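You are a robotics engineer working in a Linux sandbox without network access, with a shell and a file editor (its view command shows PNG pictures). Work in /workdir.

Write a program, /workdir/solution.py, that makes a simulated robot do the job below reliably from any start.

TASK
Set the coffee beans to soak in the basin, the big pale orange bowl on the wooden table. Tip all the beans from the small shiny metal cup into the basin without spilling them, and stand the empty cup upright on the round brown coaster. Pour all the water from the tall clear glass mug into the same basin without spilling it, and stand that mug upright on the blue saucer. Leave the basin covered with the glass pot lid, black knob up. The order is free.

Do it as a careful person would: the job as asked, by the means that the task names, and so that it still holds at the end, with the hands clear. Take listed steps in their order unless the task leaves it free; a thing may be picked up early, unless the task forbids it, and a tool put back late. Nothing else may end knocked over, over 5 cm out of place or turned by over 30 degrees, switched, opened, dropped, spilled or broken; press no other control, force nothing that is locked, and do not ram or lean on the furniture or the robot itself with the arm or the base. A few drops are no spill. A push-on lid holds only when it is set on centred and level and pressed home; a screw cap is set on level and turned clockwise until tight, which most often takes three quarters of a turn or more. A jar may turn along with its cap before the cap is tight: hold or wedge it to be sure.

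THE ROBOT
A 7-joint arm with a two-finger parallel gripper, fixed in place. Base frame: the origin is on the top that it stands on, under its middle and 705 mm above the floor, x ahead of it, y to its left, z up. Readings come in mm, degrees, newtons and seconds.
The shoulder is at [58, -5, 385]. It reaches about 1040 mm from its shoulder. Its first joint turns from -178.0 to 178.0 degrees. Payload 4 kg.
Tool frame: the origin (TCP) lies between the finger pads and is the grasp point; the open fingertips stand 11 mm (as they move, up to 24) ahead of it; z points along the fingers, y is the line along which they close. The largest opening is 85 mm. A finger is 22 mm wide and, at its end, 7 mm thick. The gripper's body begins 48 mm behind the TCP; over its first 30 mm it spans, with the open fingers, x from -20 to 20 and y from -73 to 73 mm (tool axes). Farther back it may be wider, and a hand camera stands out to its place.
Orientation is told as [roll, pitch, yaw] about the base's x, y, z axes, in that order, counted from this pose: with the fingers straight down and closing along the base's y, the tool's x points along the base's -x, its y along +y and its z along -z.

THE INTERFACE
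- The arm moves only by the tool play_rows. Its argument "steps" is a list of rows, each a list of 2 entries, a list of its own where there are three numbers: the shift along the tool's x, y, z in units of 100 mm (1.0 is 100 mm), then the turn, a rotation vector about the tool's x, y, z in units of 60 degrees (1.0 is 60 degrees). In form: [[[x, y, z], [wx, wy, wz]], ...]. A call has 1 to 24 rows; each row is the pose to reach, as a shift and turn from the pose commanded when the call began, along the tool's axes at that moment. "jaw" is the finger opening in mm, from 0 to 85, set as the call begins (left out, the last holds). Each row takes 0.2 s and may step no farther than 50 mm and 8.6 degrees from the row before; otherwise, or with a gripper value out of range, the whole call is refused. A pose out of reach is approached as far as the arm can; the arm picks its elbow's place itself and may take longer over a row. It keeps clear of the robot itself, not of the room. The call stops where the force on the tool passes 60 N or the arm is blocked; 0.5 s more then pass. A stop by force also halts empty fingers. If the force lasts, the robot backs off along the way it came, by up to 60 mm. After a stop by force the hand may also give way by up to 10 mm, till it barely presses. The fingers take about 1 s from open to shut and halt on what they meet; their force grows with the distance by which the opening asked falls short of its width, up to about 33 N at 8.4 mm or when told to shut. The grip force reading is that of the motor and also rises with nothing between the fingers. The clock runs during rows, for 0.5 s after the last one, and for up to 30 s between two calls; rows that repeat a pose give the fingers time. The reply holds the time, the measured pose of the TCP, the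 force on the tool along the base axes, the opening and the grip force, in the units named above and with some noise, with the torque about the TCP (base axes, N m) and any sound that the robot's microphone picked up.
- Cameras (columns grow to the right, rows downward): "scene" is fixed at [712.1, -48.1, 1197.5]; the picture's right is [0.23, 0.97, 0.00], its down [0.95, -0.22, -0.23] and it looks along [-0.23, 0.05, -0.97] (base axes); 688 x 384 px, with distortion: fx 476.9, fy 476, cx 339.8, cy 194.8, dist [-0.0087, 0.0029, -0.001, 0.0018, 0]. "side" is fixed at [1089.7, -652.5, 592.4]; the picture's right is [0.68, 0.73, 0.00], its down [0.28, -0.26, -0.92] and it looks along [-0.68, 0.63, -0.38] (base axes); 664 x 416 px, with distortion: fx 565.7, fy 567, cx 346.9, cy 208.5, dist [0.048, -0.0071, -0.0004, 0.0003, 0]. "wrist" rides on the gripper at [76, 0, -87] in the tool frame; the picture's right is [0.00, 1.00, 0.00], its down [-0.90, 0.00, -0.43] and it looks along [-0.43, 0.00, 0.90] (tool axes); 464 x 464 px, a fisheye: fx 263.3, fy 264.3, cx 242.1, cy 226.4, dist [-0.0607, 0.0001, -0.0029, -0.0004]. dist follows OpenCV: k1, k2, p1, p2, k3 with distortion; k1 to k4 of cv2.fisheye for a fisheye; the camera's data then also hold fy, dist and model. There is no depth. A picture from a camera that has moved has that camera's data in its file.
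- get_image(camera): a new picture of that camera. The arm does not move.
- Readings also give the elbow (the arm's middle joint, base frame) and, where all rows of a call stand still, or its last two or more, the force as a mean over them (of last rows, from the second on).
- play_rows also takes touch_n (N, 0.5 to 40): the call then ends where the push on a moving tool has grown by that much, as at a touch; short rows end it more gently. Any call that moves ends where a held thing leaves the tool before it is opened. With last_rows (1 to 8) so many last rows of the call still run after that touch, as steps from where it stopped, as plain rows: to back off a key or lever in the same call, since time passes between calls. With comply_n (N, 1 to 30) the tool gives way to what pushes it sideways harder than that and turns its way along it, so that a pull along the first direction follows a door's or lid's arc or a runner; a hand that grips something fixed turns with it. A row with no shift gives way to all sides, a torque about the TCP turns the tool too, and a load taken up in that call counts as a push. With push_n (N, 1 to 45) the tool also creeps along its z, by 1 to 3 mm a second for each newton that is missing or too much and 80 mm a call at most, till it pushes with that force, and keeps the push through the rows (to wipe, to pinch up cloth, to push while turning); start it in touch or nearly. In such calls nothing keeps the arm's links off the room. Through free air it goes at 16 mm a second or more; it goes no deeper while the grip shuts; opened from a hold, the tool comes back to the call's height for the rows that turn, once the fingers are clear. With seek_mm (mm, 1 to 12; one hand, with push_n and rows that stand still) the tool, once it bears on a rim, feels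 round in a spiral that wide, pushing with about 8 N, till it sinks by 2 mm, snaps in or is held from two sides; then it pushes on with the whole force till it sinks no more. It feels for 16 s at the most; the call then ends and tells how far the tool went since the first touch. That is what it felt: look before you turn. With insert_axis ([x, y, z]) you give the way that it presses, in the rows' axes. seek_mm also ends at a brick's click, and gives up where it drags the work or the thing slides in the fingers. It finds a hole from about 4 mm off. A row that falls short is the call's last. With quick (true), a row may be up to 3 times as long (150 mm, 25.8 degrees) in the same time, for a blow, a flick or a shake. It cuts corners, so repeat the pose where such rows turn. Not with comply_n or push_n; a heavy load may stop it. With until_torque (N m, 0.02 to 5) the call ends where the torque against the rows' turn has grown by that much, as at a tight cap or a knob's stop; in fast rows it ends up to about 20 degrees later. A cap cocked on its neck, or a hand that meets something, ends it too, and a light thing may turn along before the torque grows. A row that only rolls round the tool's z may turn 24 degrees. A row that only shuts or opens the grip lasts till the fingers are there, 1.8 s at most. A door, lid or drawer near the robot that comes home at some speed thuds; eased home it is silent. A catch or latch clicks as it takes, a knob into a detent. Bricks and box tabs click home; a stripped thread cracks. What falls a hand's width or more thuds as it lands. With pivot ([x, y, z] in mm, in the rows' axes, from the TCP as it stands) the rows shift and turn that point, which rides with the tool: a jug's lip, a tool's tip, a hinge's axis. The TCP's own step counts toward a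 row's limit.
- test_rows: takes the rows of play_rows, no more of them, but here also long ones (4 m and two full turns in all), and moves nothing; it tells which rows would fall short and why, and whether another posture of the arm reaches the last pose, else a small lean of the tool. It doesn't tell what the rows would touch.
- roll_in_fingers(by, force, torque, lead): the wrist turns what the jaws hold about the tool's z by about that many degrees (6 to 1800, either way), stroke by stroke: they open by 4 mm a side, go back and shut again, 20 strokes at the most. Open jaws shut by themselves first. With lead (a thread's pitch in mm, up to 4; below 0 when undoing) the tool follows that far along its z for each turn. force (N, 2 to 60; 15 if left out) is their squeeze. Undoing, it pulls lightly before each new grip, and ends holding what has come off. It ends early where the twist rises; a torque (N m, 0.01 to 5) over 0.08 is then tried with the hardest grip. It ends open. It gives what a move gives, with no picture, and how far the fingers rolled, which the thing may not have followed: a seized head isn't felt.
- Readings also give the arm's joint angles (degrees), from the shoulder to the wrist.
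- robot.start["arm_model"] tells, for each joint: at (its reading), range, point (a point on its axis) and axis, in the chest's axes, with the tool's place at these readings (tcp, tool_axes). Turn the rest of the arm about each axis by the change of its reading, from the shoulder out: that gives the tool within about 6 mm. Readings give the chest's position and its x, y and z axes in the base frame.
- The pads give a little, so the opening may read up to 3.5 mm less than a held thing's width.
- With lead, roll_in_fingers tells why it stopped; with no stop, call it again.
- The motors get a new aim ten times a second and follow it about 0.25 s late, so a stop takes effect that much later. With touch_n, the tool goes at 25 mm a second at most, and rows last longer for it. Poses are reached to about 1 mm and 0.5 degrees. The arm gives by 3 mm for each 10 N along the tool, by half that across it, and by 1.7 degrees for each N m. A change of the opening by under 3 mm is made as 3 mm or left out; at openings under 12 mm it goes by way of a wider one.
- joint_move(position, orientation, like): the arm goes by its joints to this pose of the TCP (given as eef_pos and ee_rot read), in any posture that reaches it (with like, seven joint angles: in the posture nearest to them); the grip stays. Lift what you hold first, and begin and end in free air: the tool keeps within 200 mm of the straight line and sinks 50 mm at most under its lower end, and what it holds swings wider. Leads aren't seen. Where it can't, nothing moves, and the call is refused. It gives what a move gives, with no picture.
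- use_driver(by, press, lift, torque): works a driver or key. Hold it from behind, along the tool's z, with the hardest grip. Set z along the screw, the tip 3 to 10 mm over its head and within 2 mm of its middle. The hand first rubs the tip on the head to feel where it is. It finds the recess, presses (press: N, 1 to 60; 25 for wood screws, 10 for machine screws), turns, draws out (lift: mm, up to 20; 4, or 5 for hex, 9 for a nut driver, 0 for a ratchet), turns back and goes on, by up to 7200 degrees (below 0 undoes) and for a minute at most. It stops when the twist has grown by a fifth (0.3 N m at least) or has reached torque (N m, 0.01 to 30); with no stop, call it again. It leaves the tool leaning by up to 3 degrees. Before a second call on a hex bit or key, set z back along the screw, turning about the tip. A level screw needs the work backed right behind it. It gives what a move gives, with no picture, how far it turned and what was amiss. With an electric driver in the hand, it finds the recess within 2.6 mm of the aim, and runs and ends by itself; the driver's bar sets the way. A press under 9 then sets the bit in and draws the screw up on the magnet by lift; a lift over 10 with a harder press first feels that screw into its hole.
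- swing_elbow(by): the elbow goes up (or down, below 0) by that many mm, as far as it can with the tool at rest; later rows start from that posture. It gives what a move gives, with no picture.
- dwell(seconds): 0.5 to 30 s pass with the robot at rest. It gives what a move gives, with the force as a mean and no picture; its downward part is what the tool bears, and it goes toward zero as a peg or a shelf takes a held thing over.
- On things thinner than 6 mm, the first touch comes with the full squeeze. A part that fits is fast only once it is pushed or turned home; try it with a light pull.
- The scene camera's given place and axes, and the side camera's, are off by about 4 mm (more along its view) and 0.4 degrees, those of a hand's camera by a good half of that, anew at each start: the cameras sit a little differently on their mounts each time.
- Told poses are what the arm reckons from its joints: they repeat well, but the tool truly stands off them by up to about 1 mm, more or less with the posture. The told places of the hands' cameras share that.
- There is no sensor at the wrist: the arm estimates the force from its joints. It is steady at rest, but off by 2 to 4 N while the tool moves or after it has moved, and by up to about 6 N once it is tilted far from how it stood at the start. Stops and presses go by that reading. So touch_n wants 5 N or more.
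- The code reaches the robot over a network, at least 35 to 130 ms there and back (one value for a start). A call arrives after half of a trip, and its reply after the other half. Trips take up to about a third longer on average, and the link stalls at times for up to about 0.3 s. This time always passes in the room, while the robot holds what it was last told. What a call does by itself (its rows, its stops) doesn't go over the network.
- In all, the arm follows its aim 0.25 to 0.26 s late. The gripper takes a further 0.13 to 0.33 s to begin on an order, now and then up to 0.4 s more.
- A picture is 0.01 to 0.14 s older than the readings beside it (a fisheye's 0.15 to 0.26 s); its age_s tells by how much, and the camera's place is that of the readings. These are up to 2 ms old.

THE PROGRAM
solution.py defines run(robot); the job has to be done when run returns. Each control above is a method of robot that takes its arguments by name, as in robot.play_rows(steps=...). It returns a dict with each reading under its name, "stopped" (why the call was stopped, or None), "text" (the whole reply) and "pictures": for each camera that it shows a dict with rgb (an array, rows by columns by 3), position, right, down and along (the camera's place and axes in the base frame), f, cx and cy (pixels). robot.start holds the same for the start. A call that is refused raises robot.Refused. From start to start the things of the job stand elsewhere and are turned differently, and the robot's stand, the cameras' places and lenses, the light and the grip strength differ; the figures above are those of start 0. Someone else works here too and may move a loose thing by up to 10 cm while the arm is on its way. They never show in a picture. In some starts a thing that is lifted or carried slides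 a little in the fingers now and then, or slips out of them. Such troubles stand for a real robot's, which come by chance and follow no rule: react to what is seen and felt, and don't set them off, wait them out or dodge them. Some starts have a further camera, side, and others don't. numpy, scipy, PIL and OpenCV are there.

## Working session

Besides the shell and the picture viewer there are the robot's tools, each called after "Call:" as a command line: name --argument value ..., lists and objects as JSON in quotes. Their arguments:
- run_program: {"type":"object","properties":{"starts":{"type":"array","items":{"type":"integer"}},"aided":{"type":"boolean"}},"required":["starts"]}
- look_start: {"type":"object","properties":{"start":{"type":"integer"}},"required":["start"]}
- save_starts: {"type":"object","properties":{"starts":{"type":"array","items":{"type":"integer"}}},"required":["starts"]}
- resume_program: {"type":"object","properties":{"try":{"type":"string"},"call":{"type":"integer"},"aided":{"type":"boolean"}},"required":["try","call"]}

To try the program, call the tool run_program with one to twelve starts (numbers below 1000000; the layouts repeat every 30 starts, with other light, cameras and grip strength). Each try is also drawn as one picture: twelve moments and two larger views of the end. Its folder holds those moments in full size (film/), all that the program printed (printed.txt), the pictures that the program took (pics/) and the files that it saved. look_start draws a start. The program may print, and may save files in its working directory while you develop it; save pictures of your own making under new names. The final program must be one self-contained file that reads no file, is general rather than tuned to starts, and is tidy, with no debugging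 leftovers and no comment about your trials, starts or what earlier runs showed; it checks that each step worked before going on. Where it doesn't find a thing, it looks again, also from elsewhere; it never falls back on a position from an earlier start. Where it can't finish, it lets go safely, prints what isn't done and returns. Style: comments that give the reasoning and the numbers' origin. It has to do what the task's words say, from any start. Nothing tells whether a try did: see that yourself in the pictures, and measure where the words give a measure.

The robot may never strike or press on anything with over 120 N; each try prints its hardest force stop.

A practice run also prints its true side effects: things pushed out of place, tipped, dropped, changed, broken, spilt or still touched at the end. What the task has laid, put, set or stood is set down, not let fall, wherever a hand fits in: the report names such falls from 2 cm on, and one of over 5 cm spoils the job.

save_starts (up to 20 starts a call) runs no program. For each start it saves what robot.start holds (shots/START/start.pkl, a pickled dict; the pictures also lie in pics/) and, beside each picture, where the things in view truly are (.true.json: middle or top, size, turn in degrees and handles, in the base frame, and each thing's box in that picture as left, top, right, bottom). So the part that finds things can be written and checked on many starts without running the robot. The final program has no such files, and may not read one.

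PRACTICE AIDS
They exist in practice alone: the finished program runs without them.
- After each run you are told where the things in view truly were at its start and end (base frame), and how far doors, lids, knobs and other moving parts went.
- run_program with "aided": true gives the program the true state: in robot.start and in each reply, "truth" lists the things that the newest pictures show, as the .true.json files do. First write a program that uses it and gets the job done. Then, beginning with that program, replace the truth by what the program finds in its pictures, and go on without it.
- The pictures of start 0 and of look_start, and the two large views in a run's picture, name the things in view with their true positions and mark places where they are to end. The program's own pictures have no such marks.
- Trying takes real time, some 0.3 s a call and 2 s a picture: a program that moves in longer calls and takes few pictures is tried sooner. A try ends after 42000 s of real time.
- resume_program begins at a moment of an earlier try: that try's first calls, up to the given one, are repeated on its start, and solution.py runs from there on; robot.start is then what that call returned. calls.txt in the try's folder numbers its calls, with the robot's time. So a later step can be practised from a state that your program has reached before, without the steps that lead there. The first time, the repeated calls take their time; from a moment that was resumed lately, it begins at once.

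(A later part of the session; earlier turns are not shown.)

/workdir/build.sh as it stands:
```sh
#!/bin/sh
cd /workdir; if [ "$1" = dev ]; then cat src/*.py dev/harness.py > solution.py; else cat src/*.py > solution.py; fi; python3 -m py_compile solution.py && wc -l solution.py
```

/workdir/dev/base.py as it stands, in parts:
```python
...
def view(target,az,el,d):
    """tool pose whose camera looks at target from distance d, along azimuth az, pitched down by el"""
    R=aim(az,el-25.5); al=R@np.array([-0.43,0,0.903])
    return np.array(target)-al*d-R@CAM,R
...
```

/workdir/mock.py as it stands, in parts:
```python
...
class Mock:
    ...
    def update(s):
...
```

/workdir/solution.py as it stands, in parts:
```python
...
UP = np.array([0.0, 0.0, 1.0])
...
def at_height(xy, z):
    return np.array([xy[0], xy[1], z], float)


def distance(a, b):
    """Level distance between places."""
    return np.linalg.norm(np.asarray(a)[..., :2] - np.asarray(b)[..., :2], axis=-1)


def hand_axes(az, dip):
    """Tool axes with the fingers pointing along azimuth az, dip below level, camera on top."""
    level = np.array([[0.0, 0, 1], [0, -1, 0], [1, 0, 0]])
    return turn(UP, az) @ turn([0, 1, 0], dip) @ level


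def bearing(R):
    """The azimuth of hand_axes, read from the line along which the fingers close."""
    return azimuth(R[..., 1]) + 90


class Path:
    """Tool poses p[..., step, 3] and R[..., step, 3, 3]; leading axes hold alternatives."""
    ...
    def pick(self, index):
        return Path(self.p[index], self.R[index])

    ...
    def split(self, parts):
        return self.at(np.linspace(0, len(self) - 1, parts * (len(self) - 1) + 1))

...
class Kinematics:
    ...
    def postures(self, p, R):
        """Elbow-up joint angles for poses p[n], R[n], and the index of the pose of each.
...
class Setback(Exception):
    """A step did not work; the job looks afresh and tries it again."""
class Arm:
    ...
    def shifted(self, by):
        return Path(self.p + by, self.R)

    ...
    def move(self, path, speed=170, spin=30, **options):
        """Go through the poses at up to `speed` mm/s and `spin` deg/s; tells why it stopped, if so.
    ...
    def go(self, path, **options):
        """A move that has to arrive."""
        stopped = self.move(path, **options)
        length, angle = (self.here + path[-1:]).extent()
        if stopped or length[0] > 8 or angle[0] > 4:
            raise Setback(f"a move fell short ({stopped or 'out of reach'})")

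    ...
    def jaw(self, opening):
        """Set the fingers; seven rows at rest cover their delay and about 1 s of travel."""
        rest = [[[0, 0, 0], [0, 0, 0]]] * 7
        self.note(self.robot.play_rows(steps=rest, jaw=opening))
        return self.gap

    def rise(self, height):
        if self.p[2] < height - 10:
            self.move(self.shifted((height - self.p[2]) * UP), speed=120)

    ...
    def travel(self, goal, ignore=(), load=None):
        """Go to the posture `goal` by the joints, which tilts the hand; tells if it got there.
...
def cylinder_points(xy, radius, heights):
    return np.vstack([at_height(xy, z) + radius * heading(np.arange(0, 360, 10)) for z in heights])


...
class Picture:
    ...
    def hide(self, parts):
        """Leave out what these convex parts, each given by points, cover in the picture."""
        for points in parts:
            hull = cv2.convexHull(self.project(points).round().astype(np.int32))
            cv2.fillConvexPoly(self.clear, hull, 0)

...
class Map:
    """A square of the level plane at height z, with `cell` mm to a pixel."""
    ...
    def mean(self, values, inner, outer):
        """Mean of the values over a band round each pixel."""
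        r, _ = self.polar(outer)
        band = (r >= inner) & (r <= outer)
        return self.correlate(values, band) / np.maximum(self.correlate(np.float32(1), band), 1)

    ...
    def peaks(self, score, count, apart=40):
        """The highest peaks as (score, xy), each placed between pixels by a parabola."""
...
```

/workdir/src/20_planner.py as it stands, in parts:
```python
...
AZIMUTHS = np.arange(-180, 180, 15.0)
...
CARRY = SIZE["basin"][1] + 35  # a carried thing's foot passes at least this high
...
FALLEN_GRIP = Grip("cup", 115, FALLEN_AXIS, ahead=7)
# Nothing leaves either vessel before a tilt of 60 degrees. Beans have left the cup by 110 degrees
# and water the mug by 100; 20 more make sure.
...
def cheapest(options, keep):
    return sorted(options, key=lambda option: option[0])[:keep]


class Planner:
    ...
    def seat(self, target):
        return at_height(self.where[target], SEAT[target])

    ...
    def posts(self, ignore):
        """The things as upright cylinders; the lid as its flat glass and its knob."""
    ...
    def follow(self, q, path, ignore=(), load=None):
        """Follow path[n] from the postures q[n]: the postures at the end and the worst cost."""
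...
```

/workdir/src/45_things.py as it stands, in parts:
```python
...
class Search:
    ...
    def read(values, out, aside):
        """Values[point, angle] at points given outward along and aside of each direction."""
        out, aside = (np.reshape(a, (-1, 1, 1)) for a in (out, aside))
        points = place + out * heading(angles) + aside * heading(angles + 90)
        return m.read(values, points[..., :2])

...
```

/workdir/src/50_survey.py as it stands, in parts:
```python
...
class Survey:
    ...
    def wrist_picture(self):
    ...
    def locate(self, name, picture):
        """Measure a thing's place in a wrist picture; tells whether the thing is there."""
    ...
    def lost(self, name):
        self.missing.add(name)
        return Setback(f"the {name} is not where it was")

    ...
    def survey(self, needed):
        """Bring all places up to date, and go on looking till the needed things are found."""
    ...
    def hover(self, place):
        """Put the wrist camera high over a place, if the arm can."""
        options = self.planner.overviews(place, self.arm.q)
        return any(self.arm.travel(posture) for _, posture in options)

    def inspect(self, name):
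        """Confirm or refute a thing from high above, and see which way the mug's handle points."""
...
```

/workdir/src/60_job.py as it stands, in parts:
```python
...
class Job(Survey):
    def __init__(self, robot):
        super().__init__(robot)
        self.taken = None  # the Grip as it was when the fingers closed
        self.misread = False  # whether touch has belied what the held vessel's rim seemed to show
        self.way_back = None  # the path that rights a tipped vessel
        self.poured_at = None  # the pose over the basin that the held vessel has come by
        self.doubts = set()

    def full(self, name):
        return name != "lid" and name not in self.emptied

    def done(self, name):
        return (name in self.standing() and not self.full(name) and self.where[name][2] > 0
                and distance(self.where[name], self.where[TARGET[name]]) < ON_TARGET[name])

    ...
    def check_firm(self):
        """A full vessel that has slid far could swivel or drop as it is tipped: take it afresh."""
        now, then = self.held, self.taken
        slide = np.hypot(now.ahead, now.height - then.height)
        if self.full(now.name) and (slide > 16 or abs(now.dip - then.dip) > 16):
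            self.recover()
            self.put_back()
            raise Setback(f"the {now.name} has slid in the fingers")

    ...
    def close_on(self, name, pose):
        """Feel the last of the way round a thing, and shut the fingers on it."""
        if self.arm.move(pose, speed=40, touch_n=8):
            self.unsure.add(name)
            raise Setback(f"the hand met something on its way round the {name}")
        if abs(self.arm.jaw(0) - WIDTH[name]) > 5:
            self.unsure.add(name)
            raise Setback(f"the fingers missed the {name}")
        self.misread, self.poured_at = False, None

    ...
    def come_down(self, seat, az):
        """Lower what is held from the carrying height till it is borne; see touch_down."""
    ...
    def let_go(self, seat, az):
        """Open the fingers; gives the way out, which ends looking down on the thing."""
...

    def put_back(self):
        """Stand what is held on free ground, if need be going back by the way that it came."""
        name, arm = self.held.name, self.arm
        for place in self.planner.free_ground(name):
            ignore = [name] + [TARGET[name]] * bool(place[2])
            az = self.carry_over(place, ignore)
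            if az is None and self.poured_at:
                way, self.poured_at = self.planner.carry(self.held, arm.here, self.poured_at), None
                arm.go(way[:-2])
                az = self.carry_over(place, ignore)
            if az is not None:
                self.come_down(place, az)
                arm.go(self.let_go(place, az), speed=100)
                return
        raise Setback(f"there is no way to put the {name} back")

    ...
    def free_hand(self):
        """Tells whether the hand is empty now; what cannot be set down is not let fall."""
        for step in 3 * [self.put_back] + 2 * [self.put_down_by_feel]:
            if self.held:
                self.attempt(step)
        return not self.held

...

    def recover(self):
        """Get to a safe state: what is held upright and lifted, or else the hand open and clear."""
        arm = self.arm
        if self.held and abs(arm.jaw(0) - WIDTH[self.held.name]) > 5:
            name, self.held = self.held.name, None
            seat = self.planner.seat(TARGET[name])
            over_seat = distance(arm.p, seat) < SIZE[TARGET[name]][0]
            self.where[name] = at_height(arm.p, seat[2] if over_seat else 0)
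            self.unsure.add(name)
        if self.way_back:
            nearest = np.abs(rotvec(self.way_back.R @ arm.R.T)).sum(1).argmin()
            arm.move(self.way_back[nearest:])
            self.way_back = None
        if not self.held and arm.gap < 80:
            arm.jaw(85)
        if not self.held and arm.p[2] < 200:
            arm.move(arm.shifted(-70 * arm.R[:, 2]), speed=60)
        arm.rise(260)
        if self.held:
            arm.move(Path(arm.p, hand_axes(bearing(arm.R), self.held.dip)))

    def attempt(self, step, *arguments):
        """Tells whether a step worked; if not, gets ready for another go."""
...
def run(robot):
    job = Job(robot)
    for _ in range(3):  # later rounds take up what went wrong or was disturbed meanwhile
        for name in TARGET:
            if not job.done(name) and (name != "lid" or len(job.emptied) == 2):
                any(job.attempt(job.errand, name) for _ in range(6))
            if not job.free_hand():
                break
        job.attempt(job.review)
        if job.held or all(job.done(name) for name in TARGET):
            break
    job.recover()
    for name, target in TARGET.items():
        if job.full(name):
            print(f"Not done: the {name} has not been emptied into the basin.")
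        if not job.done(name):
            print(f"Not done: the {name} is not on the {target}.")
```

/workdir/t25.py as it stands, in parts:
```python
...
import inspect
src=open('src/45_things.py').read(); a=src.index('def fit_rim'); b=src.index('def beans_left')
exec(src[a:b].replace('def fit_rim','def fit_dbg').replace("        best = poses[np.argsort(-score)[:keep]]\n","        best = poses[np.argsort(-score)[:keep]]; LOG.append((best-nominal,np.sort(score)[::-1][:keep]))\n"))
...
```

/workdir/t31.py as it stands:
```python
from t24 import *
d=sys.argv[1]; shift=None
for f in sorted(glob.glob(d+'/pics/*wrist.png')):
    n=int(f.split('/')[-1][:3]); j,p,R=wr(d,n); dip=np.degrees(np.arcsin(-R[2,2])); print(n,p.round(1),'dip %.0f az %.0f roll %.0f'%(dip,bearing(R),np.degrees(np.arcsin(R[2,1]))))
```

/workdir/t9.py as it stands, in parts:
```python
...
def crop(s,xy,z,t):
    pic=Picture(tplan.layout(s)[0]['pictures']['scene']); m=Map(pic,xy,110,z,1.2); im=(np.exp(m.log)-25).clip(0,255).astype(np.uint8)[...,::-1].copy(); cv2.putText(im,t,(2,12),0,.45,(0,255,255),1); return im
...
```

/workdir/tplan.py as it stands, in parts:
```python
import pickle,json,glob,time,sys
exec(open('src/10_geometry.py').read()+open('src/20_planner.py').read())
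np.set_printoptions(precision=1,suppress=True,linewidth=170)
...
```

```bash
cd /workdir && python3 - <<'E'
import re
def sub(path, old, new):
    s=open(path).read(); assert s.count(old)==1,(path,old,s.count(old)); open(path,'w').write(s.replace(old,new))

open('src/45_things.py','a').write('''

def stray_beans(picture, middle, reach):
    """Places of up to 15 beans on the bare table: black specks, 9 by 6 mm, amid even wood.

    A bean scores 0.7 or more; the wood's grain and the table's edge stay under 0.4.
    """
    m = Map(picture, middle, reach + 20, 3, 1)
    ground = ndimage.grey_closing(m.light, 15)  # the table with the specks filled in
    dark, variance = ground - m.light, m.mean(ground**2, 0, 16) - m.mean(ground, 0, 16) ** 2
    wood = (variance < 0.15**2) & (m.mean(m.blue, 8, 16) < -0.4) & (m.mean(m.green, 8, 16) > -0.08)
    wood &= (distance(m.xy, middle) < reach) & ndimage.binary_erosion(m.clear, iterations=4)
    score = (m.mean(dark, 0, 2) - 2 * m.mean(dark, 8, 16)) * wood
    return [at_height(xy, 0) for peak, xy in m.peaks(score, 15, apart=8) if peak > 0.5]
''')

sub('src/20_planner.py','''# Nothing leaves either vessel''','''PINCH = 25  # the TCP's height to pinch a bean: the shut fingertips then end 1 mm over the table
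# Nothing leaves either vessel''')
open('src/20_planner.py','a').write('''
    def pinches(self, bean, q):
        """Postures from which the fingers can go straight down round a bean: (cost, posture)."""
        way = Path(bean + np.outer((150, 90, PINCH), UP), hand_axes(AZIMUTHS[:, None], 90))
        first, index = self.kin.postures(way.p[:, 0], way.R[:, 0])
        if not len(first):
            return []
        cost = self.follow(first, way.pick(index))[1] + np.abs(first - q).max(1) / 100
        return cheapest([(c, posture) for c, posture in zip(cost, first) if np.isfinite(c)], 4)
''')

open('src/50_survey.py','a').write('''
    def beans_near(self, place, reach):
        """Beans that lie on the table round a place, seen from where the hand is."""
        picture = self.wrist_picture()
        picture.hide(cylinder_points((x, y), radius + 4, (0, top))
                     for x, y, radius, top in self.planner.posts(self.missing))
        return stray_beans(picture, place, reach)
''')

J='src/60_job.py'
sub(J,'''        self.doubts = set()
''','''        self.dropped = {}  # name -> where a vessel has slipped out while it was full
        self.strays = []  # the spilt beans that were last seen on the table
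        self.doubts = set()
''')
sub(J,'''        now, then = self.held, self.taken
        slide = np.hypot(now.ahead, now.height - then.height)
        if self.full(now.name) and (slide > 16 or abs(now.dip - then.dip) > 16):
            self.recover()
            self.put_back()
            raise''','''        now, then, arm = self.held, self.taken, self.arm
        slide = np.hypot(now.ahead, now.height - then.height)
        if self.full(now.name) and (slide > 16 or abs(now.dip - then.dip) > 16):
            if distance(arm.p, self.where[now.name]) < 5:  # just lifted, so straight down again
                self.stand(self.where[now.name], bearing(arm.R))
            else:
                self.recover()
            if self.held:
                self.put_back()
            raise''')
sub(J,'''    def put_back(self):
''','''    def stand(self, place, az):
        self.come_down(place, az)
        self.arm.go(self.let_go(place, az), speed=100)

    def put_back(self):
''')
sub(J,'''                self.come_down(place, az)
                arm.go(self.let_go(place, az), speed=100)
                return
''','''                self.stand(place, az)
                return
''')
sub(J,'''    def recover(self):
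''','''    def fetch_bean(self, bean):
        """Pinch a bean off the table, and let it go in the basin at the height of the rim."""
        arm, planner = self.arm, self.planner
        if not any(arm.travel(posture) for _, posture in planner.pinches(bean, arm.q)):
            raise Setback("there is no way to a spilt bean")
        # A speck on something taller than a bean would show elsewhere from this second view.
        seen = self.beans_near(bean, 12)
        if not seen:
            raise Setback("a spilt bean is not where it was")
        above, pinch = arm.here, Path(at_height(seen[0], PINCH), arm.R)
        arm.jaw(26)
        arm.go(Path(pinch.p + 50 * UP, pinch.R), speed=80)
        arm.move(pinch, speed=20, touch_n=6)
        arm.jaw(0)
        arm.go(above, speed=80)
        if not 2 < arm.gap < 14:
            raise Setback("the fingers missed a spilt bean")
        if not (self.hover(self.where["basin"]) and self.locate("basin", self.wrist_picture())):
            raise self.lost("basin")
        above = arm.here
        way = (above + Path(planner.seat("basin"), arm.R)).split(4)
        if np.isinf(planner.follow(arm.q, way, ["basin"])[1][0]):
            raise Setback("there is no way into the basin")
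        arm.go(way, speed=100)
        arm.jaw(26)
        arm.go(above)
        arm.jaw(85)

    def gather_beans(self):
        """Beans may jump out of a cup that falls; the last of three looks tells what is left."""
        place = at_height(self.dropped["cup"], 0)
        for looks_left in (2, 1, 0):
            if not self.hover(place):
                raise Setback("there is no way to look for spilt beans")
            self.strays = self.beans_near(place, 240)  # as far as the camera sees from there
            if not self.strays or not looks_left:
                return
            for bean in self.strays:
                self.survey({"basin"})
                self.attempt(self.fetch_bean, bean)

    def recover(self):
''')
sub(J,'''            self.unsure.add(name)
        if self.way_back:''','''            self.unsure.add(name)
            if self.full(name):
                self.dropped[name] = self.where[name]
        if self.way_back:''')
sub(J,'''        arm.rise(260)
''','''        arm.rise(CARRY + self.held.height + 10 if self.held else 260)
''')
sub(J,'''            if not job.free_hand():
                break
''','''            if not job.free_hand():
                break
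            if name == "cup" and name in job.dropped and not job.done("lid"):
                job.attempt(job.gather_beans)
''')
open(J,'a').write('''        if name in job.dropped:
            print(f"Not sure: the {name} fell while it was full, and may have spilt out of sight.")
    if job.strays:
        print(f"Not done: at least {len(job.strays)} spilt beans are left on the table.")
''')
E
./build.sh dev && cat > dev/resume531.py <<'E'

_init2=Job.__init__
def _i2(self,robot):
    _init2(self,robot); self.emptied.add('cup'); self.wrist_shift=np.array([1e-3,0,0]); self.dropped['cup']=np.array([516.,40,0])
    self.where['cup']=np.array([415.,55,6]); self.missing.discard('cup')
Job.__init__=_i2
_sb=stray_beans
def stray_beans(*a):
    r=_sb(*a); print('  strays',r); return r
def _run(robot):
    job=Job(robot); job.survey({'basin','coaster'}); job.inspect('cup'); print(job.where); job.attempt(job.gather_beans); print('left',job.strays)
E
cat dev/resume531.py >> solution.py; grep -n "coaster" runs/024_start531/printed.txt; python3 t31.py runs/024_start531 | sed -n 14,18p
```

```text
1878 solution.py
73 [450.   19.4 259.3] dip 80 az 135 roll -0
76 [388.1  83.3  66.1] dip 40 az 135 roll 0
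81 [434.8  36.6  94.8] dip 40 az 135 roll -0
83 [396.   74.5 144.5] dip 45 az 135 roll -0
89 [ 400.6 -610.   216.1] dip 45 az -24 roll -0
```

Call:
resume_program --try "024_start531" --call 63

```text
start 531: the program crashed; ended at 221 s after 27 calls; force stops 0; side effects: none; picture: runs/025_start531/film.png
truly, at the start (base frame, mm): cup of coffee beans middle [513.0, 42.0, 35.0], turned -143.0 degrees; popcorn bowl middle [458.0, -390.0, 43.0], turned 169.0 degrees; cork coaster middle [388.0, 82.0, 3.0], turned 39.0 degrees; glass mug middle [418.0, -629.0, 75.0], turned -53.0 degrees; saucer middle [212.0, -696.0, 8.0], turned -50.0 degrees; glass pot lid middle [150.0, -350.0, 28.0], turned -90.0 degrees
truly, at the end (base frame, mm): cup of coffee beans middle [385.0, 85.0, 41.0], turned -71.0 degrees; popcorn bowl middle [458.0, -390.0, 43.0], turned 169.0 degrees; cork coaster middle [388.0, 82.0, 3.0], turned 39.0 degrees; glass mug middle [418.0, -629.0, 75.0], turned -53.0 degrees; saucer middle [212.0, -696.0, 8.0], turned -50.0 degrees; glass pot lid middle [150.0, -350.0, 28.0], turned -90.0 degrees
truly, parts that move: coffee mill drawer slides from 0 (shut) to 75 (open) mm: 0 at the start, 0 to 0 on the way, 0 at the end; coffee mill crank turns from 0 (shut) to 360 (open) degrees: 0 at the start, 0 to 0 on the way, 0 at the end
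9 -1.5 -0.8] gap 85.0 0.1  
  search coaster seek_missing survey score 0.17 off [168.9 201.6] [ 436.1 -116.9]
    [9] 188.0 joint <genexpr> [ 400.2 -603.4  318.7] F[ 0.2  0.  -2.7] gap 85.0 0.0  
  search coaster seek_missing survey score 0.09 off [-139.6   98.4] [ 313.  -505.1]
    [11] 191.8 joint <genexpr> [ 412.8 -229.9  337.3] F[ 1.3 -1.9 -1. ] gap 85.0 0.1  
  search coaster seek_missing survey score 0.21 off [21.3 24.9] [ 433.7 -117.1]
    [13] 195.6 joint <genexpr> [ 682.4 -295.1  319.4] F[ 1.5 -0.2 -2.9] gap 85.0 0.1  
  search coaster seek_missing survey score 0.03 off [-107.2  -44.3] [ 620.6 -313.4]
    [15] 199.3 joint <genexpr> [474.1  10.3 336.8] F[-0.5 -2.3 -0.8] gap 85.0 0.1  
  search coaster seek_missing survey score 0.22 off [-154.4   38.2] [275.8 124. ]
    [17] 203.0 joint <genexpr> [735.6 117.8 319.6] F[ 1.2 -0.1 -0.6] gap 85.0 0.1  
  search coaster seek_missing survey score 0.21 off [-275.9   91.3] [485.5 253.9]
    [19] 206.6 joint <genexpr> [ 425.4 -369.3  352.8] F[-0.8  0.4 -2.5] gap 85.0 0.1  
    [20] 209.6 joint <genexpr> [   2.8 -304.1  336.3] F[ 0.4 -0.4 -0.2] gap 85.0 0.1  
  search coaster seek_missing survey score 0.10 off [232.8 145.3] [ 279.8 -234.5]
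    [22] 213.3 joint <genexpr> [  35.9 -668.1  319.1] F[ 0.   0.5 -1.6] gap 85.0 0.1  
  search coaster seek_missing survey score 0.20 off [248.6 -85.9] [ 284.1 -805.5]
    [24] 217.1 joint <genexpr> [-167.8 -215.9  337.3] F[ 0.8 -0.9 -0.9] gap 85.0 0.1  
  search coaster seek_missing survey score 0.10 off [-180.6 -101.2] [-349.1 -404.8]
    [26] 220.5 joint <genexpr> [-346.9 -531.1  319.5] F[ 0.8 -0.3 -1.1] gap 85.0 0.1  
  search coaster seek_missing survey score 0.15 off [ 273.4 -121.3] [ -99.4 -696.7]
Traceback (most recent call last):
  File "solution.py", line 1877, in run
    PROXY=Proxy(robot); t=time.time(); _run(PROXY)
                                       ~~~~^^^^^^^
  File "solution.py", line 1889, in _run
    job=Job(robot); job.survey({'basin','coaster'}); job.inspect('cup'); print(job.where); job.attempt(job.gather_beans); print('left',job.strays)
                    ~~~~~~~~~~^^^^^^^^^^^^^^^^^^^^^
  File "solution.py", line 1325, in survey
    raise Setback("not found: " + ", ".join(sorted(self.missing)))
<run_path>.Setback: not found: coaster
```

```bash
cd /workdir && cat > dev/resume531.py <<'E'

_sb=stray_beans
def stray_beans(*a):
    r=_sb(*a); print('  strays',r); return r
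def _run(robot):
    job=Job(robot); job.emptied.add('cup'); job.wrist_shift=np.array([1e-3,0,0]); job.dropped['cup']=np.array([516.,40,0])
    job.where.update(cup=np.array([385.,85,6]),coaster=np.array([388.,82,0]),basin=np.array([458.,-390,0]),mug=np.array([406.,-613,0]),saucer=np.array([212.,-696,0]),lid=np.array([150.,-350,0])); job.missing.clear()
    job.attempt(job.gather_beans); print('left',job.strays)
E
./build.sh dev && cat dev/resume531.py >> solution.py && python3 -m py_compile solution.py
```

```text
1878 solution.py
```

Call:
resume_program --try "024_start531" --call 63

```text
start 531: the program ran to its end; ended at 217 s after 26 calls; force stops 0; side effects: none; picture: runs/026_start531/film.png
truly, at the start (base frame, mm): cup of coffee beans middle [513.0, 42.0, 35.0], turned -143.0 degrees; popcorn bowl middle [458.0, -390.0, 43.0], turned 169.0 degrees; cork coaster middle [388.0, 82.0, 3.0], turned 39.0 degrees; glass mug middle [418.0, -629.0, 75.0], turned -53.0 degrees; saucer middle [212.0, -696.0, 8.0], turned -50.0 degrees; glass pot lid middle [150.0, -350.0, 28.0], turned -90.0 degrees
truly, at the end (base frame, mm): cup of coffee beans middle [385.0, 85.0, 41.0], turned -71.0 degrees; popcorn bowl middle [458.0, -390.0, 43.0], turned 169.0 degrees; cork coaster middle [388.0, 82.0, 3.0], turned 39.0 degrees; glass mug middle [418.0, -629.0, 75.0], turned -53.0 degrees; saucer middle [212.0, -696.0, 8.0], turned -50.0 degrees; glass pot lid middle [150.0, -350.0, 28.0], turned -90.0 degrees
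truly, parts that move: coffee mill drawer slides from 0 (shut) to 75 (open) mm: 0 at the start, 0 to 0 on the way, 0 at the end
    [1] 166.1 joint <genexpr> [560.4 -36.4 336.7] F[ 0.5  0.1 -2.5] gap 85.0 0.0  
  strays [array([380.3, -22.2,   0. ]), array([514.9, -75.7,   0. ])]
    [4] 170.6 joint <genexpr> [380.  -21.9 150.2] F[ 0.7 -1.  -1.1] gap 85.0 0.1  
  strays [array([387.1, -23.4,   0. ])]
    [6] 173.8 play_ fetch_bean [380.1 -22.1 150. ] F[ 0.7 -0.9 -1. ] gap 25.7 0.0  
    [7] 175.8 play_ fetch_bean [387.1 -23.7  74.9] F[-0.1  0.8 -0.3] gap 25.7 0.1  
    [8] 179.5 play_ fetch_bean [387.3 -23.4  25.4] F[-1.3 -0.7 -0.7] gap 25.7 0.0  
    [9] 182.1 play_ fetch_bean [387.2 -23.4  25.4] F[-1.3 -0.7 -0.8] gap 0.0 27.4  
    [10] 184.7 play_ fetch_bean [380.3 -22.1 150.4] F[ 0.8  0.6 -2.6] gap 0.0 26.4  
Setback: the fingers missed a spilt bean.
    [11] 188.0 play_ recover [380.4 -22.1 150.3] F[ 0.8  0.6 -2.8] gap 84.6 0.1  
    [12] 190.2 play_ recover [381.2 -21.9 220.5] F[ 0.4  0.8 -1.7] gap 85.0 0.0  
    [13] 191.7 play_ rise [381.2 -22.3 260.3] F[ 0.  -0.9 -1.6] gap 85.0 0.0  
  search cup notice_moves views score 0.77 off [ -6.3 -42.6] [378.7  42.4]
    [15] 194.0 joint <genexpr> [515.5 -76.  149.7] F[-0.2 -2.2 -0.9] gap 85.0 0.1  
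  strays [array([519.2, -75.6,   0. ])]
    [17] 197.3 play_ fetch_bean [515.4 -75.6 150. ] F[-0.4 -2.2 -0.7] gap 26.1 0.1  
    [18] 199.3 play_ fetch_bean [518.5 -75.3  75. ] F[-0.7 -1.9  0.2] gap 26.1 0.1  
    [19] 203.0 play_ fetch_bean [519.5 -75.6  24.5] F[ 0.2 -1.2  1. ] gap 26.1 0.1  
    [20] 205.6 play_ fetch_bean [519.5 -75.7  24.6] F[ 0.8 -1.9  0.7] gap 0.0 27.1  
    [21] 208.3 play_ fetch_bean [515.5 -75.8 150.3] F[-0.9 -1.5 -2.5] gap 0.0 27.0  
Setback: the fingers missed a spilt bean.
    [22] 211.6 play_ recover [515.5 -75.8 149.9] F[-0.9 -1.4 -2.4] gap 85.0 0.2  
    [23] 213.8 play_ recover [515.4 -75.1 220.3] F[-0.2 -0.6 -1.4] gap 85.0 0.0  
    [24] 215.2 play_ rise [515.1 -74.8 260.4] F[-0.9 -0.4 -2.8] gap 85.0 0.1  
    [25] 216.7 joint <genexpr> [471.7 -35.7 336.3] F[ 1.4 -1.7 -1.8] gap 85.0 0.1  
  strays []
left []
END sim 216.7 calls 26 real 70 cpu 2
```

```bash
cd /workdir && ls runs/026_start531/pics | grep png | tail -40 | tr '\n' ' '; python3 - <<'E'
from PIL import Image
import glob
fs=sorted(glob.glob('runs/026_start531/pics/*_wrist.png'))[-4:]
print(fs)
ws=[Image.open(f).convert('RGB').resize((696,696),Image.BICUBIC) for f in fs]
m=Image.new('RGB',(1392,1392))
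for k,i in enumerate(ws): m.paste(i,((k%2)*696,(k//2)*696))
m.save('v/t.png')
E
```

```text
087_wrist.png 088_scene.png 090_wrist.png 101_scene.png 103_wrist.png 115_wrist.png ['runs/026_start531/pics/087_wrist.png', 'runs/026_start531/pics/090_wrist.png', 'runs/026_start531/pics/103_wrist.png', 'runs/026_start531/pics/115_wrist.png']
```

View /workdir/v/t.png

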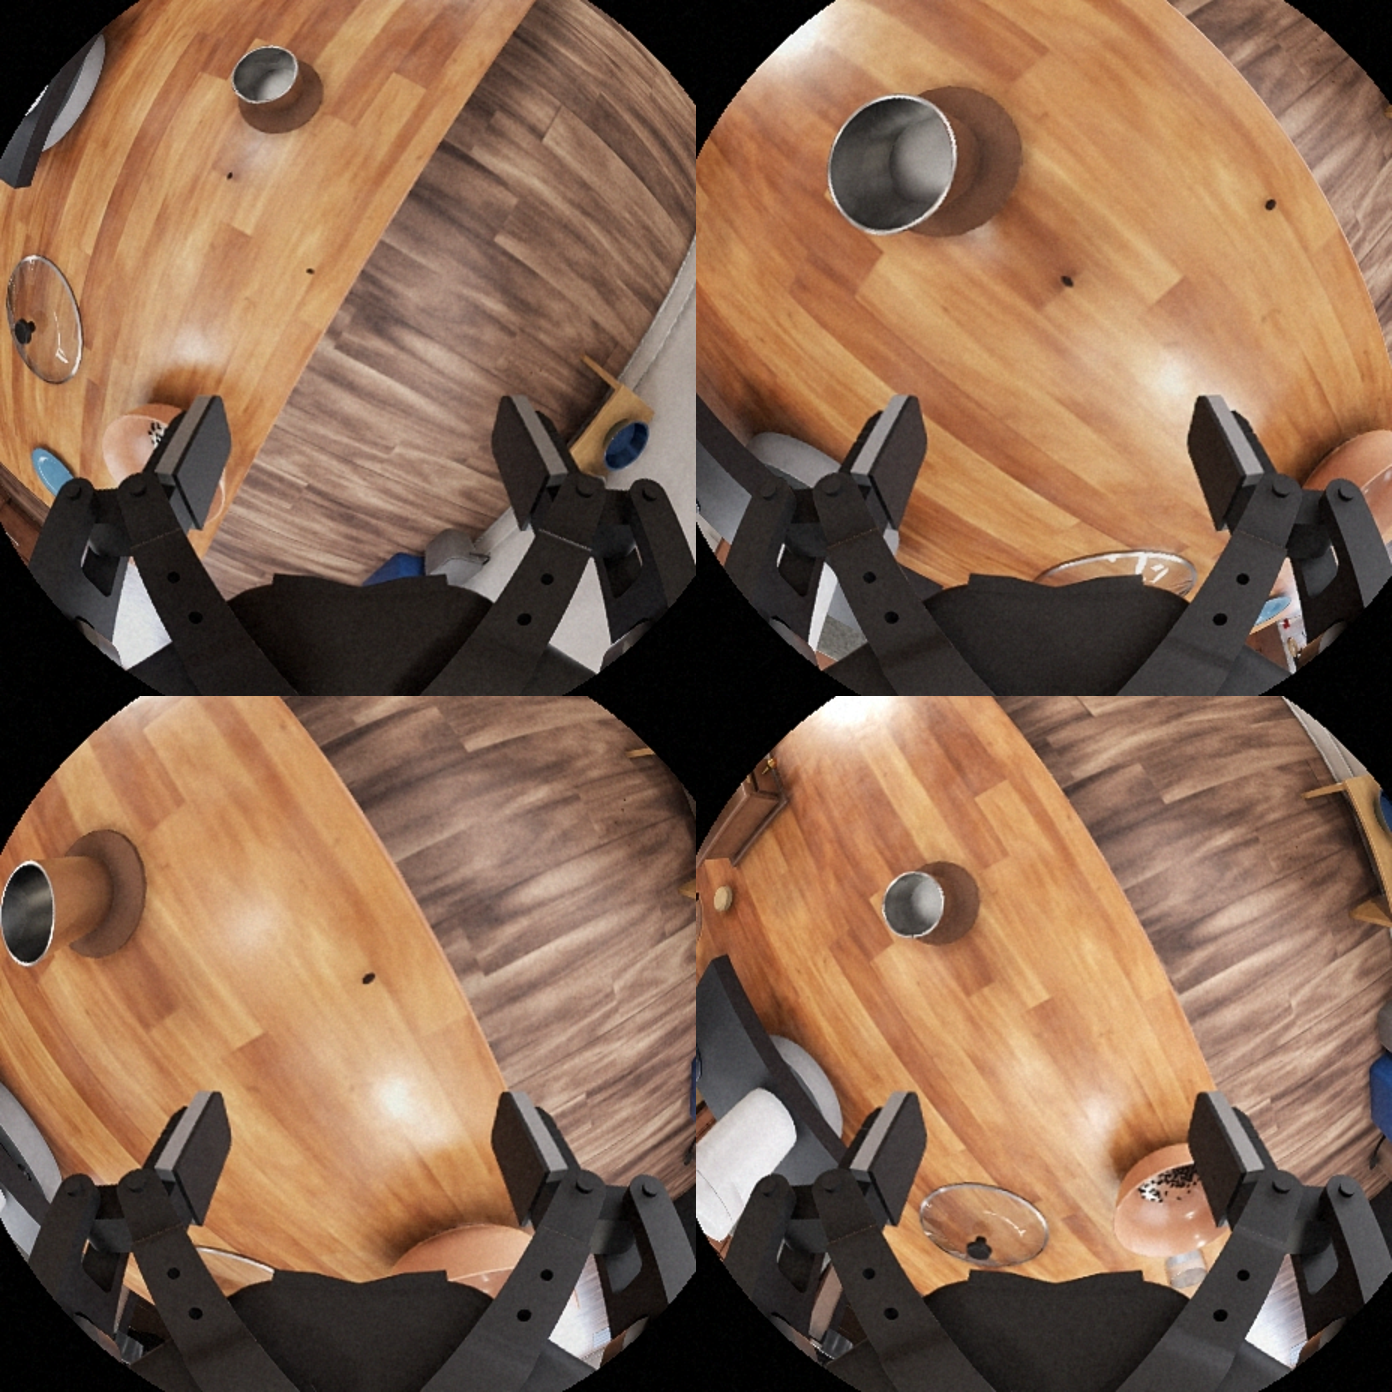

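```bash
cd /workdir && cat > dev/resume531b.py <<'E'

def _run(robot):
    job=Job(robot); job.emptied.add('cup'); job.wrist_shift=np.array([1e-3,0,0])
    job.where.update(cup=np.array([385.,85,6]),coaster=np.array([388.,82,0]),basin=np.array([458.,-390,0]),mug=np.array([406.,-613,0]),saucer=np.array([212.,-696,0]),lid=np.array([150.,-350,0])); job.missing.clear()
    arm=job.arm
    for bean,gap in ((np.array([385.,-25,0]),5),(np.array([519.,-77,0]),3)):
        any(arm.travel(p) for _,p in job.planner.pinches(bean,arm.q))
        seen=job.beans_near(bean,12); print(seen)
        above,pinch=arm.here,Path(at_height(seen[0],PINCH),arm.R)
        arm.jaw(26); arm.go(Path(pinch.p+50*UP,pinch.R),speed=80); arm.move(pinch,speed=20,touch_n=6)
        job.wrist_picture(); arm.jaw(gap); job.wrist_picture()
        arm.go(arm.shifted(25*UP),speed=30); job.wrist_picture()
        arm.jaw(26); job.wrist_picture(); arm.go(above); arm.jaw(85)
E
./build.sh dev && cat dev/resume531b.py >> solution.py && python3 -m py_compile solution.py
```

```text
1878 solution.py
```

Call:
resume_program --try "024_start531" --call 63

```text
start 531: the program ran to its end; ended at 213 s after 29 calls; force stops 0; side effects: none; picture: runs/027_start531/film.png
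truly, at the start (base frame, mm): cup of coffee beans middle [513.0, 42.0, 35.0], turned -143.0 degrees; popcorn bowl middle [458.0, -390.0, 43.0], turned 169.0 degrees; cork coaster middle [388.0, 82.0, 3.0], turned 39.0 degrees; glass mug middle [418.0, -629.0, 75.0], turned -53.0 degrees; saucer middle [212.0, -696.0, 8.0], turned -50.0 degrees; glass pot lid middle [150.0, -350.0, 28.0], turned -90.0 degrees
truly, at the end (base frame, mm): cup of coffee beans middle [385.0, 85.0, 41.0], turned -71.0 degrees; popcorn bowl middle [458.0, -390.0, 43.0], turned 169.0 degrees; cork coaster middle [388.0, 82.0, 3.0], turned 39.0 degrees; glass mug middle [418.0, -629.0, 75.0], turned -53.0 degrees; saucer middle [212.0, -696.0, 8.0], turned -50.0 degrees; glass pot lid middle [150.0, -350.0, 28.0], turned -90.0 degrees
truly, parts that move: coffee mill drawer slides from 0 (shut) to 75 (open) mm: 0 at the start, 0 to 0 on the way, 0 at the end
    [1] 166.0 joint <genexpr> [421.3  20.6 180.3] F[ 0.2 -0.5 -3. ] gap 85.0 0.0  
    [2] 168.0 joint <genexpr> [384.6 -24.7 150.3] F[ 1.1  0.3 -0.9] gap 85.0 0.0  
[array([383. , -24.8,   0. ])]
    [4] 171.6 play_ _run [384.9 -24.8 150.1] F[ 0.9 -0.6 -0.9] gap 26.5 0.1  
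    [5] 173.6 play_ _run [382.7 -25.   74.2] F[-0.9 -0.6 -0.3] gap 26.5 0.0  
    [6] 177.2 play_ _run [383.6 -24.7  25.7] F[-0.9  0.2 -0.1] gap 26.5 0.0  
    [8] 180.1 play_ _run [383.5 -24.6  25.8] F[-0.9  0.1 -0.1] gap 5.1 0.2  
    [10] 182.2 play_ _run [383.3 -24.8  51. ] F[ 0.8 -0.8 -2. ] gap 5.1 0.0  
    [12] 184.8 play_ _run [383.5 -24.9  51. ] F[ 0.7 -0.9 -2. ] gap 26.1 0.0  
    [14] 186.5 play_ _run [384.9 -24.7 150.4] F[ 0.1  0.8 -2.4] gap 26.1 0.1  
    [15] 189.6 play_ _run [384.5 -24.2 150.4] F[ 0.1  0.9 -2.7] gap 85.0 0.1  
    [16] 191.8 joint <genexpr> [519.  -77.2 149.3] F[ 0.9 -1.2 -0.6] gap 85.0 0.1  
[array([518.1, -75.3,   0. ])]
    [18] 194.7 play_ _run [519.2 -76.8 150.2] F[ 0.8 -0.3 -0.1] gap 25.7 0.0  
    [19] 196.7 play_ _run [518.  -75.6  74.3] F[0.1 0.6 0.8] gap 25.7 0.1  
    [20] 200.4 play_ _run [518.6 -75.2  25.3] F[1.2 0.  0.1] gap 25.7 0.0  
    [22] 202.9 play_ _run [518.6 -75.2  25.3] F[1.2 0.  0.2] gap 3.5 0.5  
    [24] 205.3 play_ _run [518.5 -75.1  50.3] F[-0.4  0.1 -2.2] gap 3.1 0.1  
    [26] 207.9 play_ _run [518.5 -75.1  50.3] F[-0.3  0.  -2.3] gap 26.5 0.1  
    [28] 209.7 play_ _run [518.  -77.4 149.8] F[ 1.3  0.  -1.3] gap 26.5 0.0  
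    [29] 212.5 play_ _run [518.  -77.4 149.4] F[ 1.3  0.  -1.3] gap 85.0 0.1  
END sim 212.5 calls 29 real 70 cpu 1
```

```bash
cd /workdir && python3 - <<'E'
from PIL import Image
import glob
d=sorted(glob.glob('runs/*_start531'))[-1]
fs=sorted(glob.glob(d+'/pics/*_wrist.png'))[-10:]
print(fs)
ws=[Image.open(f).convert('RGB').crop((162,170,322,350)).resize((320,360),Image.BICUBIC) for f in fs]
m=Image.new('RGB',(1600,720))
for k,i in enumerate(ws): m.paste(i,((k%5)*320,(k//5)*360))
m.save('v/t.png')
E
```

```text
['runs/027_start531/pics/088_wrist.png', 'runs/027_start531/pics/093_wrist.png', 'runs/027_start531/pics/095_wrist.png', 'runs/027_start531/pics/098_wrist.png', 'runs/027_start531/pics/100_wrist.png', 'runs/027_start531/pics/104_wrist.png', 'runs/027_start531/pics/109_wrist.png', 'runs/027_start531/pics/112_wrist.png', 'runs/027_start531/pics/114_wrist.png', 'runs/027_start531/pics/116_wrist.png']
```

View /workdir/v/t.png

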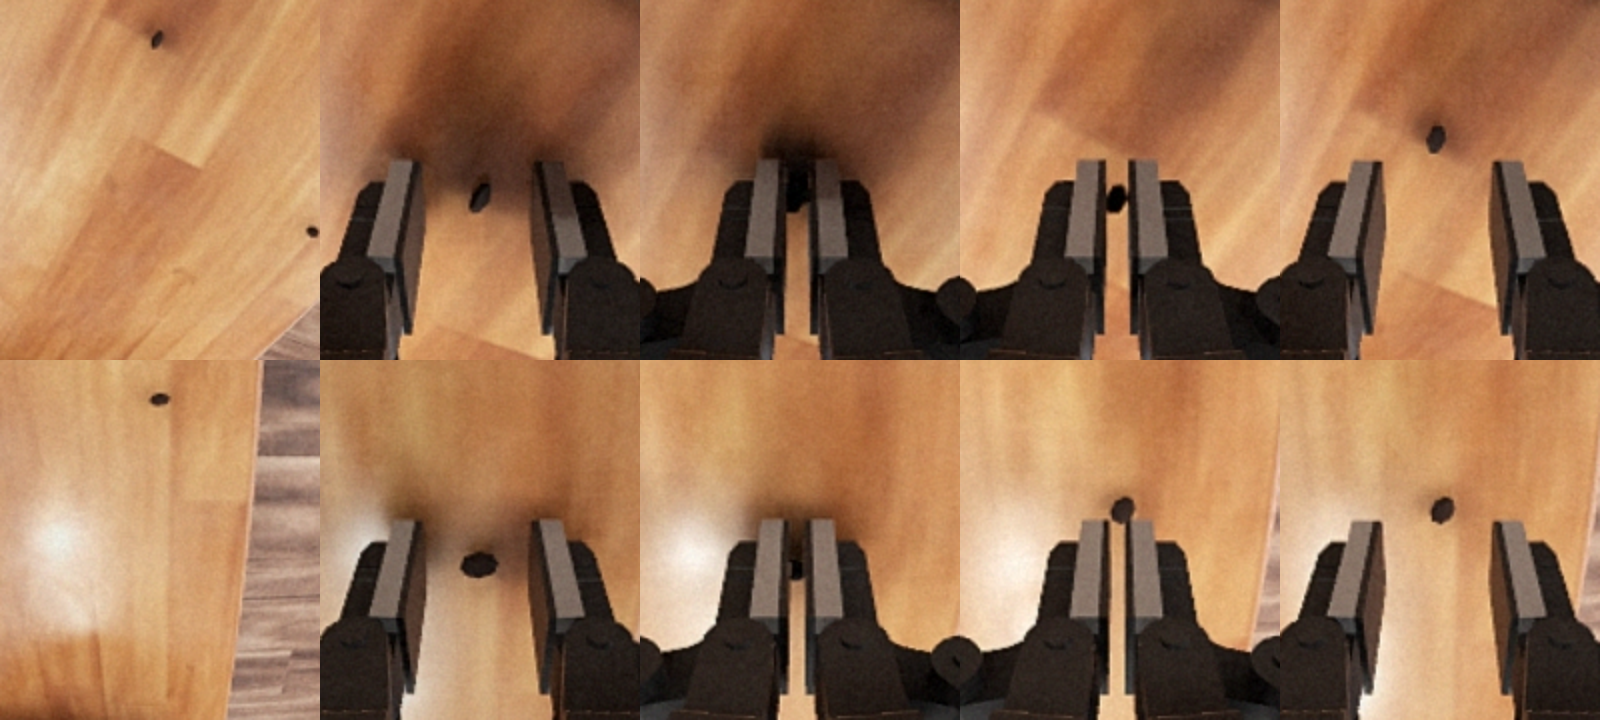

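```bash
cd /workdir && python3 - <<'E'
def sub(path, old, new):
    s=open(path).read(); assert s.count(old)==1,(path,old,s.count(old)); open(path,'w').write(s.replace(old,new))
J='src/60_job.py'
sub(J,'''        arm.jaw(0)
        arm.go(above, speed=80)
        if not 2 < arm.gap < 14:
''','''        arm.jaw(5)  # just under a bean's width: any tighter, it is squeezed out
        arm.go(above, speed=60)
        if self.beans_near(seen[0], 5):  # it is too small to show in the opening or the force
''')
sub(J,'''        arm.jaw(26)
        arm.go(above)
''','''        self.wrist_picture()#DEV
        arm.jaw(26)
        arm.go(above)
''')
E
./build.sh dev && cat dev/resume531.py >> solution.py && python3 -m py_compile solution.py; sed -i '/#DEV/d' src/60_job.py
```

```text
1879 solution.py
```

Call:
resume_program --try "024_start531" --call 63

```text
start 531: the program ran to its end; ended at 237 s after 36 calls; force stops 0; side effects: none; picture: runs/028_start531/film.png
truly, at the start (base frame, mm): cup of coffee beans middle [513.0, 42.0, 35.0], turned -143.0 degrees; popcorn bowl middle [458.0, -390.0, 43.0], turned 169.0 degrees; cork coaster middle [388.0, 82.0, 3.0], turned 39.0 degrees; glass mug middle [418.0, -629.0, 75.0], turned -53.0 degrees; saucer middle [212.0, -696.0, 8.0], turned -50.0 degrees; glass pot lid middle [150.0, -350.0, 28.0], turned -90.0 degrees
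truly, at the end (base frame, mm): cup of coffee beans middle [385.0, 85.0, 41.0], turned -71.0 degrees; popcorn bowl middle [458.0, -390.0, 43.0], turned 169.0 degrees; cork coaster middle [388.0, 82.0, 3.0], turned 39.0 degrees; glass mug middle [418.0, -629.0, 75.0], turned -53.0 degrees; saucer middle [212.0, -696.0, 8.0], turned -50.0 degrees; glass pot lid middle [150.0, -350.0, 28.0], turned -90.0 degrees
truly, parts that move: coffee mill drawer slides from 0 (shut) to 75 (open) mm: 0 at the start, 0 to 0 on the way, 0 at the end
    [1] 165.9 joint <genexpr> [560.2 -36.8 337.1] F[ 0.8  0.1 -2.7] gap 85.0 0.0  
  strays [array([380.4, -21.9,   0. ]), array([516.1, -75.7,   0. ])]
    [4] 170.4 joint <genexpr> [380.4 -21.7 150. ] F[ 0.6 -1.   0. ] gap 85.0 0.1  
  strays [array([386.9, -23.1,   0. ])]
    [6] 173.8 play_ fetch_bean [380.6 -21.8 150. ] F[ 0.5 -1.  -0.1] gap 25.7 0.0  
    [7] 175.8 play_ fetch_bean [386.9 -23.3  74.9] F[0.2 1.2 0.1] gap 25.7 0.0  
    [8] 179.5 play_ fetch_bean [387.4 -23.   24.6] F[-0.8 -0.9  0.1] gap 25.7 0.0  
    [9] 181.9 play_ fetch_bean [387.3 -23.   24.6] F[-0.8 -0.8  0.1] gap 5.1 0.1  
    [10] 185.1 play_ fetch_bean [379.9 -22.  151.1] F[ 0.3  1.3 -2.3] gap 5.1 0.0  
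  strays []
    [12] 188.2 joint <genexpr> [ 381.6 -346.8  337.6] F[ 1.6 -1.3 -2.1] gap 5.1 0.1  
  search basin locate fetch_bean score 0.92 off [ 4.  -0.3] [ 462.  -390.3]
    [14] 192.2 play_ fetch_bean [ 462.2 -390.    84.7] F[ 0.9 -0.5 -1.8] gap 5.1 0.1  
    [16] 194.8 play_ fetch_bean [ 462.1 -390.1   84.7] F[ 1.  -0.5 -1.8] gap 26.5 0.0  
    [17] 197.4 play_ fetch_bean [ 382.  -346.5  338.3] F[-0.9 -1.4 -1.7] gap 26.5 0.0  
    [18] 200.4 play_ fetch_bean [ 382.1 -346.4  337.9] F[-0.8 -2.  -1.8] gap 85.0 0.1  
    [20] 204.0 joint <genexpr> [516.3 -75.2 149.6] F[ 0.5 -2.2 -1.9] gap 85.0 0.1  
  strays [array([518.2, -75. ,   0. ])]
    [22] 207.2 play_ fetch_bean [516.2 -75.5 149.9] F[-0.2 -0.6 -1.7] gap 25.7 0.0  
    [23] 209.2 play_ fetch_bean [517.7 -75.3  74.8] F[-0.6 -1.   0.4] gap 25.7 0.0  
    [24] 212.9 play_ fetch_bean [518.5 -74.5  24.8] F[ 0.3 -1.  -1.1] gap 25.7 0.1  
    [25] 215.3 play_ fetch_bean [518.4 -74.5  24.8] F[ 0.3 -1.  -1.1] gap 5.5 0.2  
    [26] 218.5 play_ fetch_bean [516.9 -75.5 150.7] F[ 1.2 -2.8 -2.7] gap 5.5 1.1  
  strays []
    [28] 221.4 joint <genexpr> [ 386.3 -435.   337.1] F[ 1.3 -0.8 -0.8] gap 5.1 0.3  
  search basin locate fetch_bean score 0.91 off [-0.6  5.4] [ 461.9 -385. ]
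    [30] 225.4 play_ fetch_bean [ 462.9 -384.7   84.8] F[1.1 0.2 0.3] gap 5.1 0.4  
    [32] 228.0 play_ fetch_bean [ 462.7 -384.8   85.1] F[1.2 0.1 0.3] gap 26.5 0.1  
    [33] 230.6 play_ fetch_bean [ 385.3 -435.1  338.2] F[ 1.1 -0.7 -2.8] gap 26.5 0.0  
    [34] 233.6 play_ fetch_bean [ 385.6 -435.   337.7] F[ 0.9 -0.6 -2.5] gap 85.0 0.0  
    [35] 236.6 joint <genexpr> [472.  -36.9 336.9] F[-1.4 -1.3 -1.1] gap 85.0 0.1  
  strays []
left []
END sim 236.6 calls 36 real 112 cpu 2
```

```bash
cd /workdir && python3 - <<'E'
from PIL import Image
import glob
d=sorted(glob.glob('runs/*_start531'))[-1]
fs=[f for f in sorted(glob.glob(d+'/pics/*_wrist.png')) if int(f[-13:-10])>84][:15]
print([f[-13:-10] for f in fs])
ws=[Image.open(f).convert('RGB').crop((132,130,352,350)).resize((320,320),Image.BICUBIC) for f in fs]
m=Image.new('RGB',(1600,320*((len(ws)+4)//5)))
for k,i in enumerate(ws): m.paste(i,((k%5)*320,(k//5)*320))
m.save('v/t.png')
E
```

```text
['087', '090', '098', '100', '102', '109', '116', '118', '121', '126']
```

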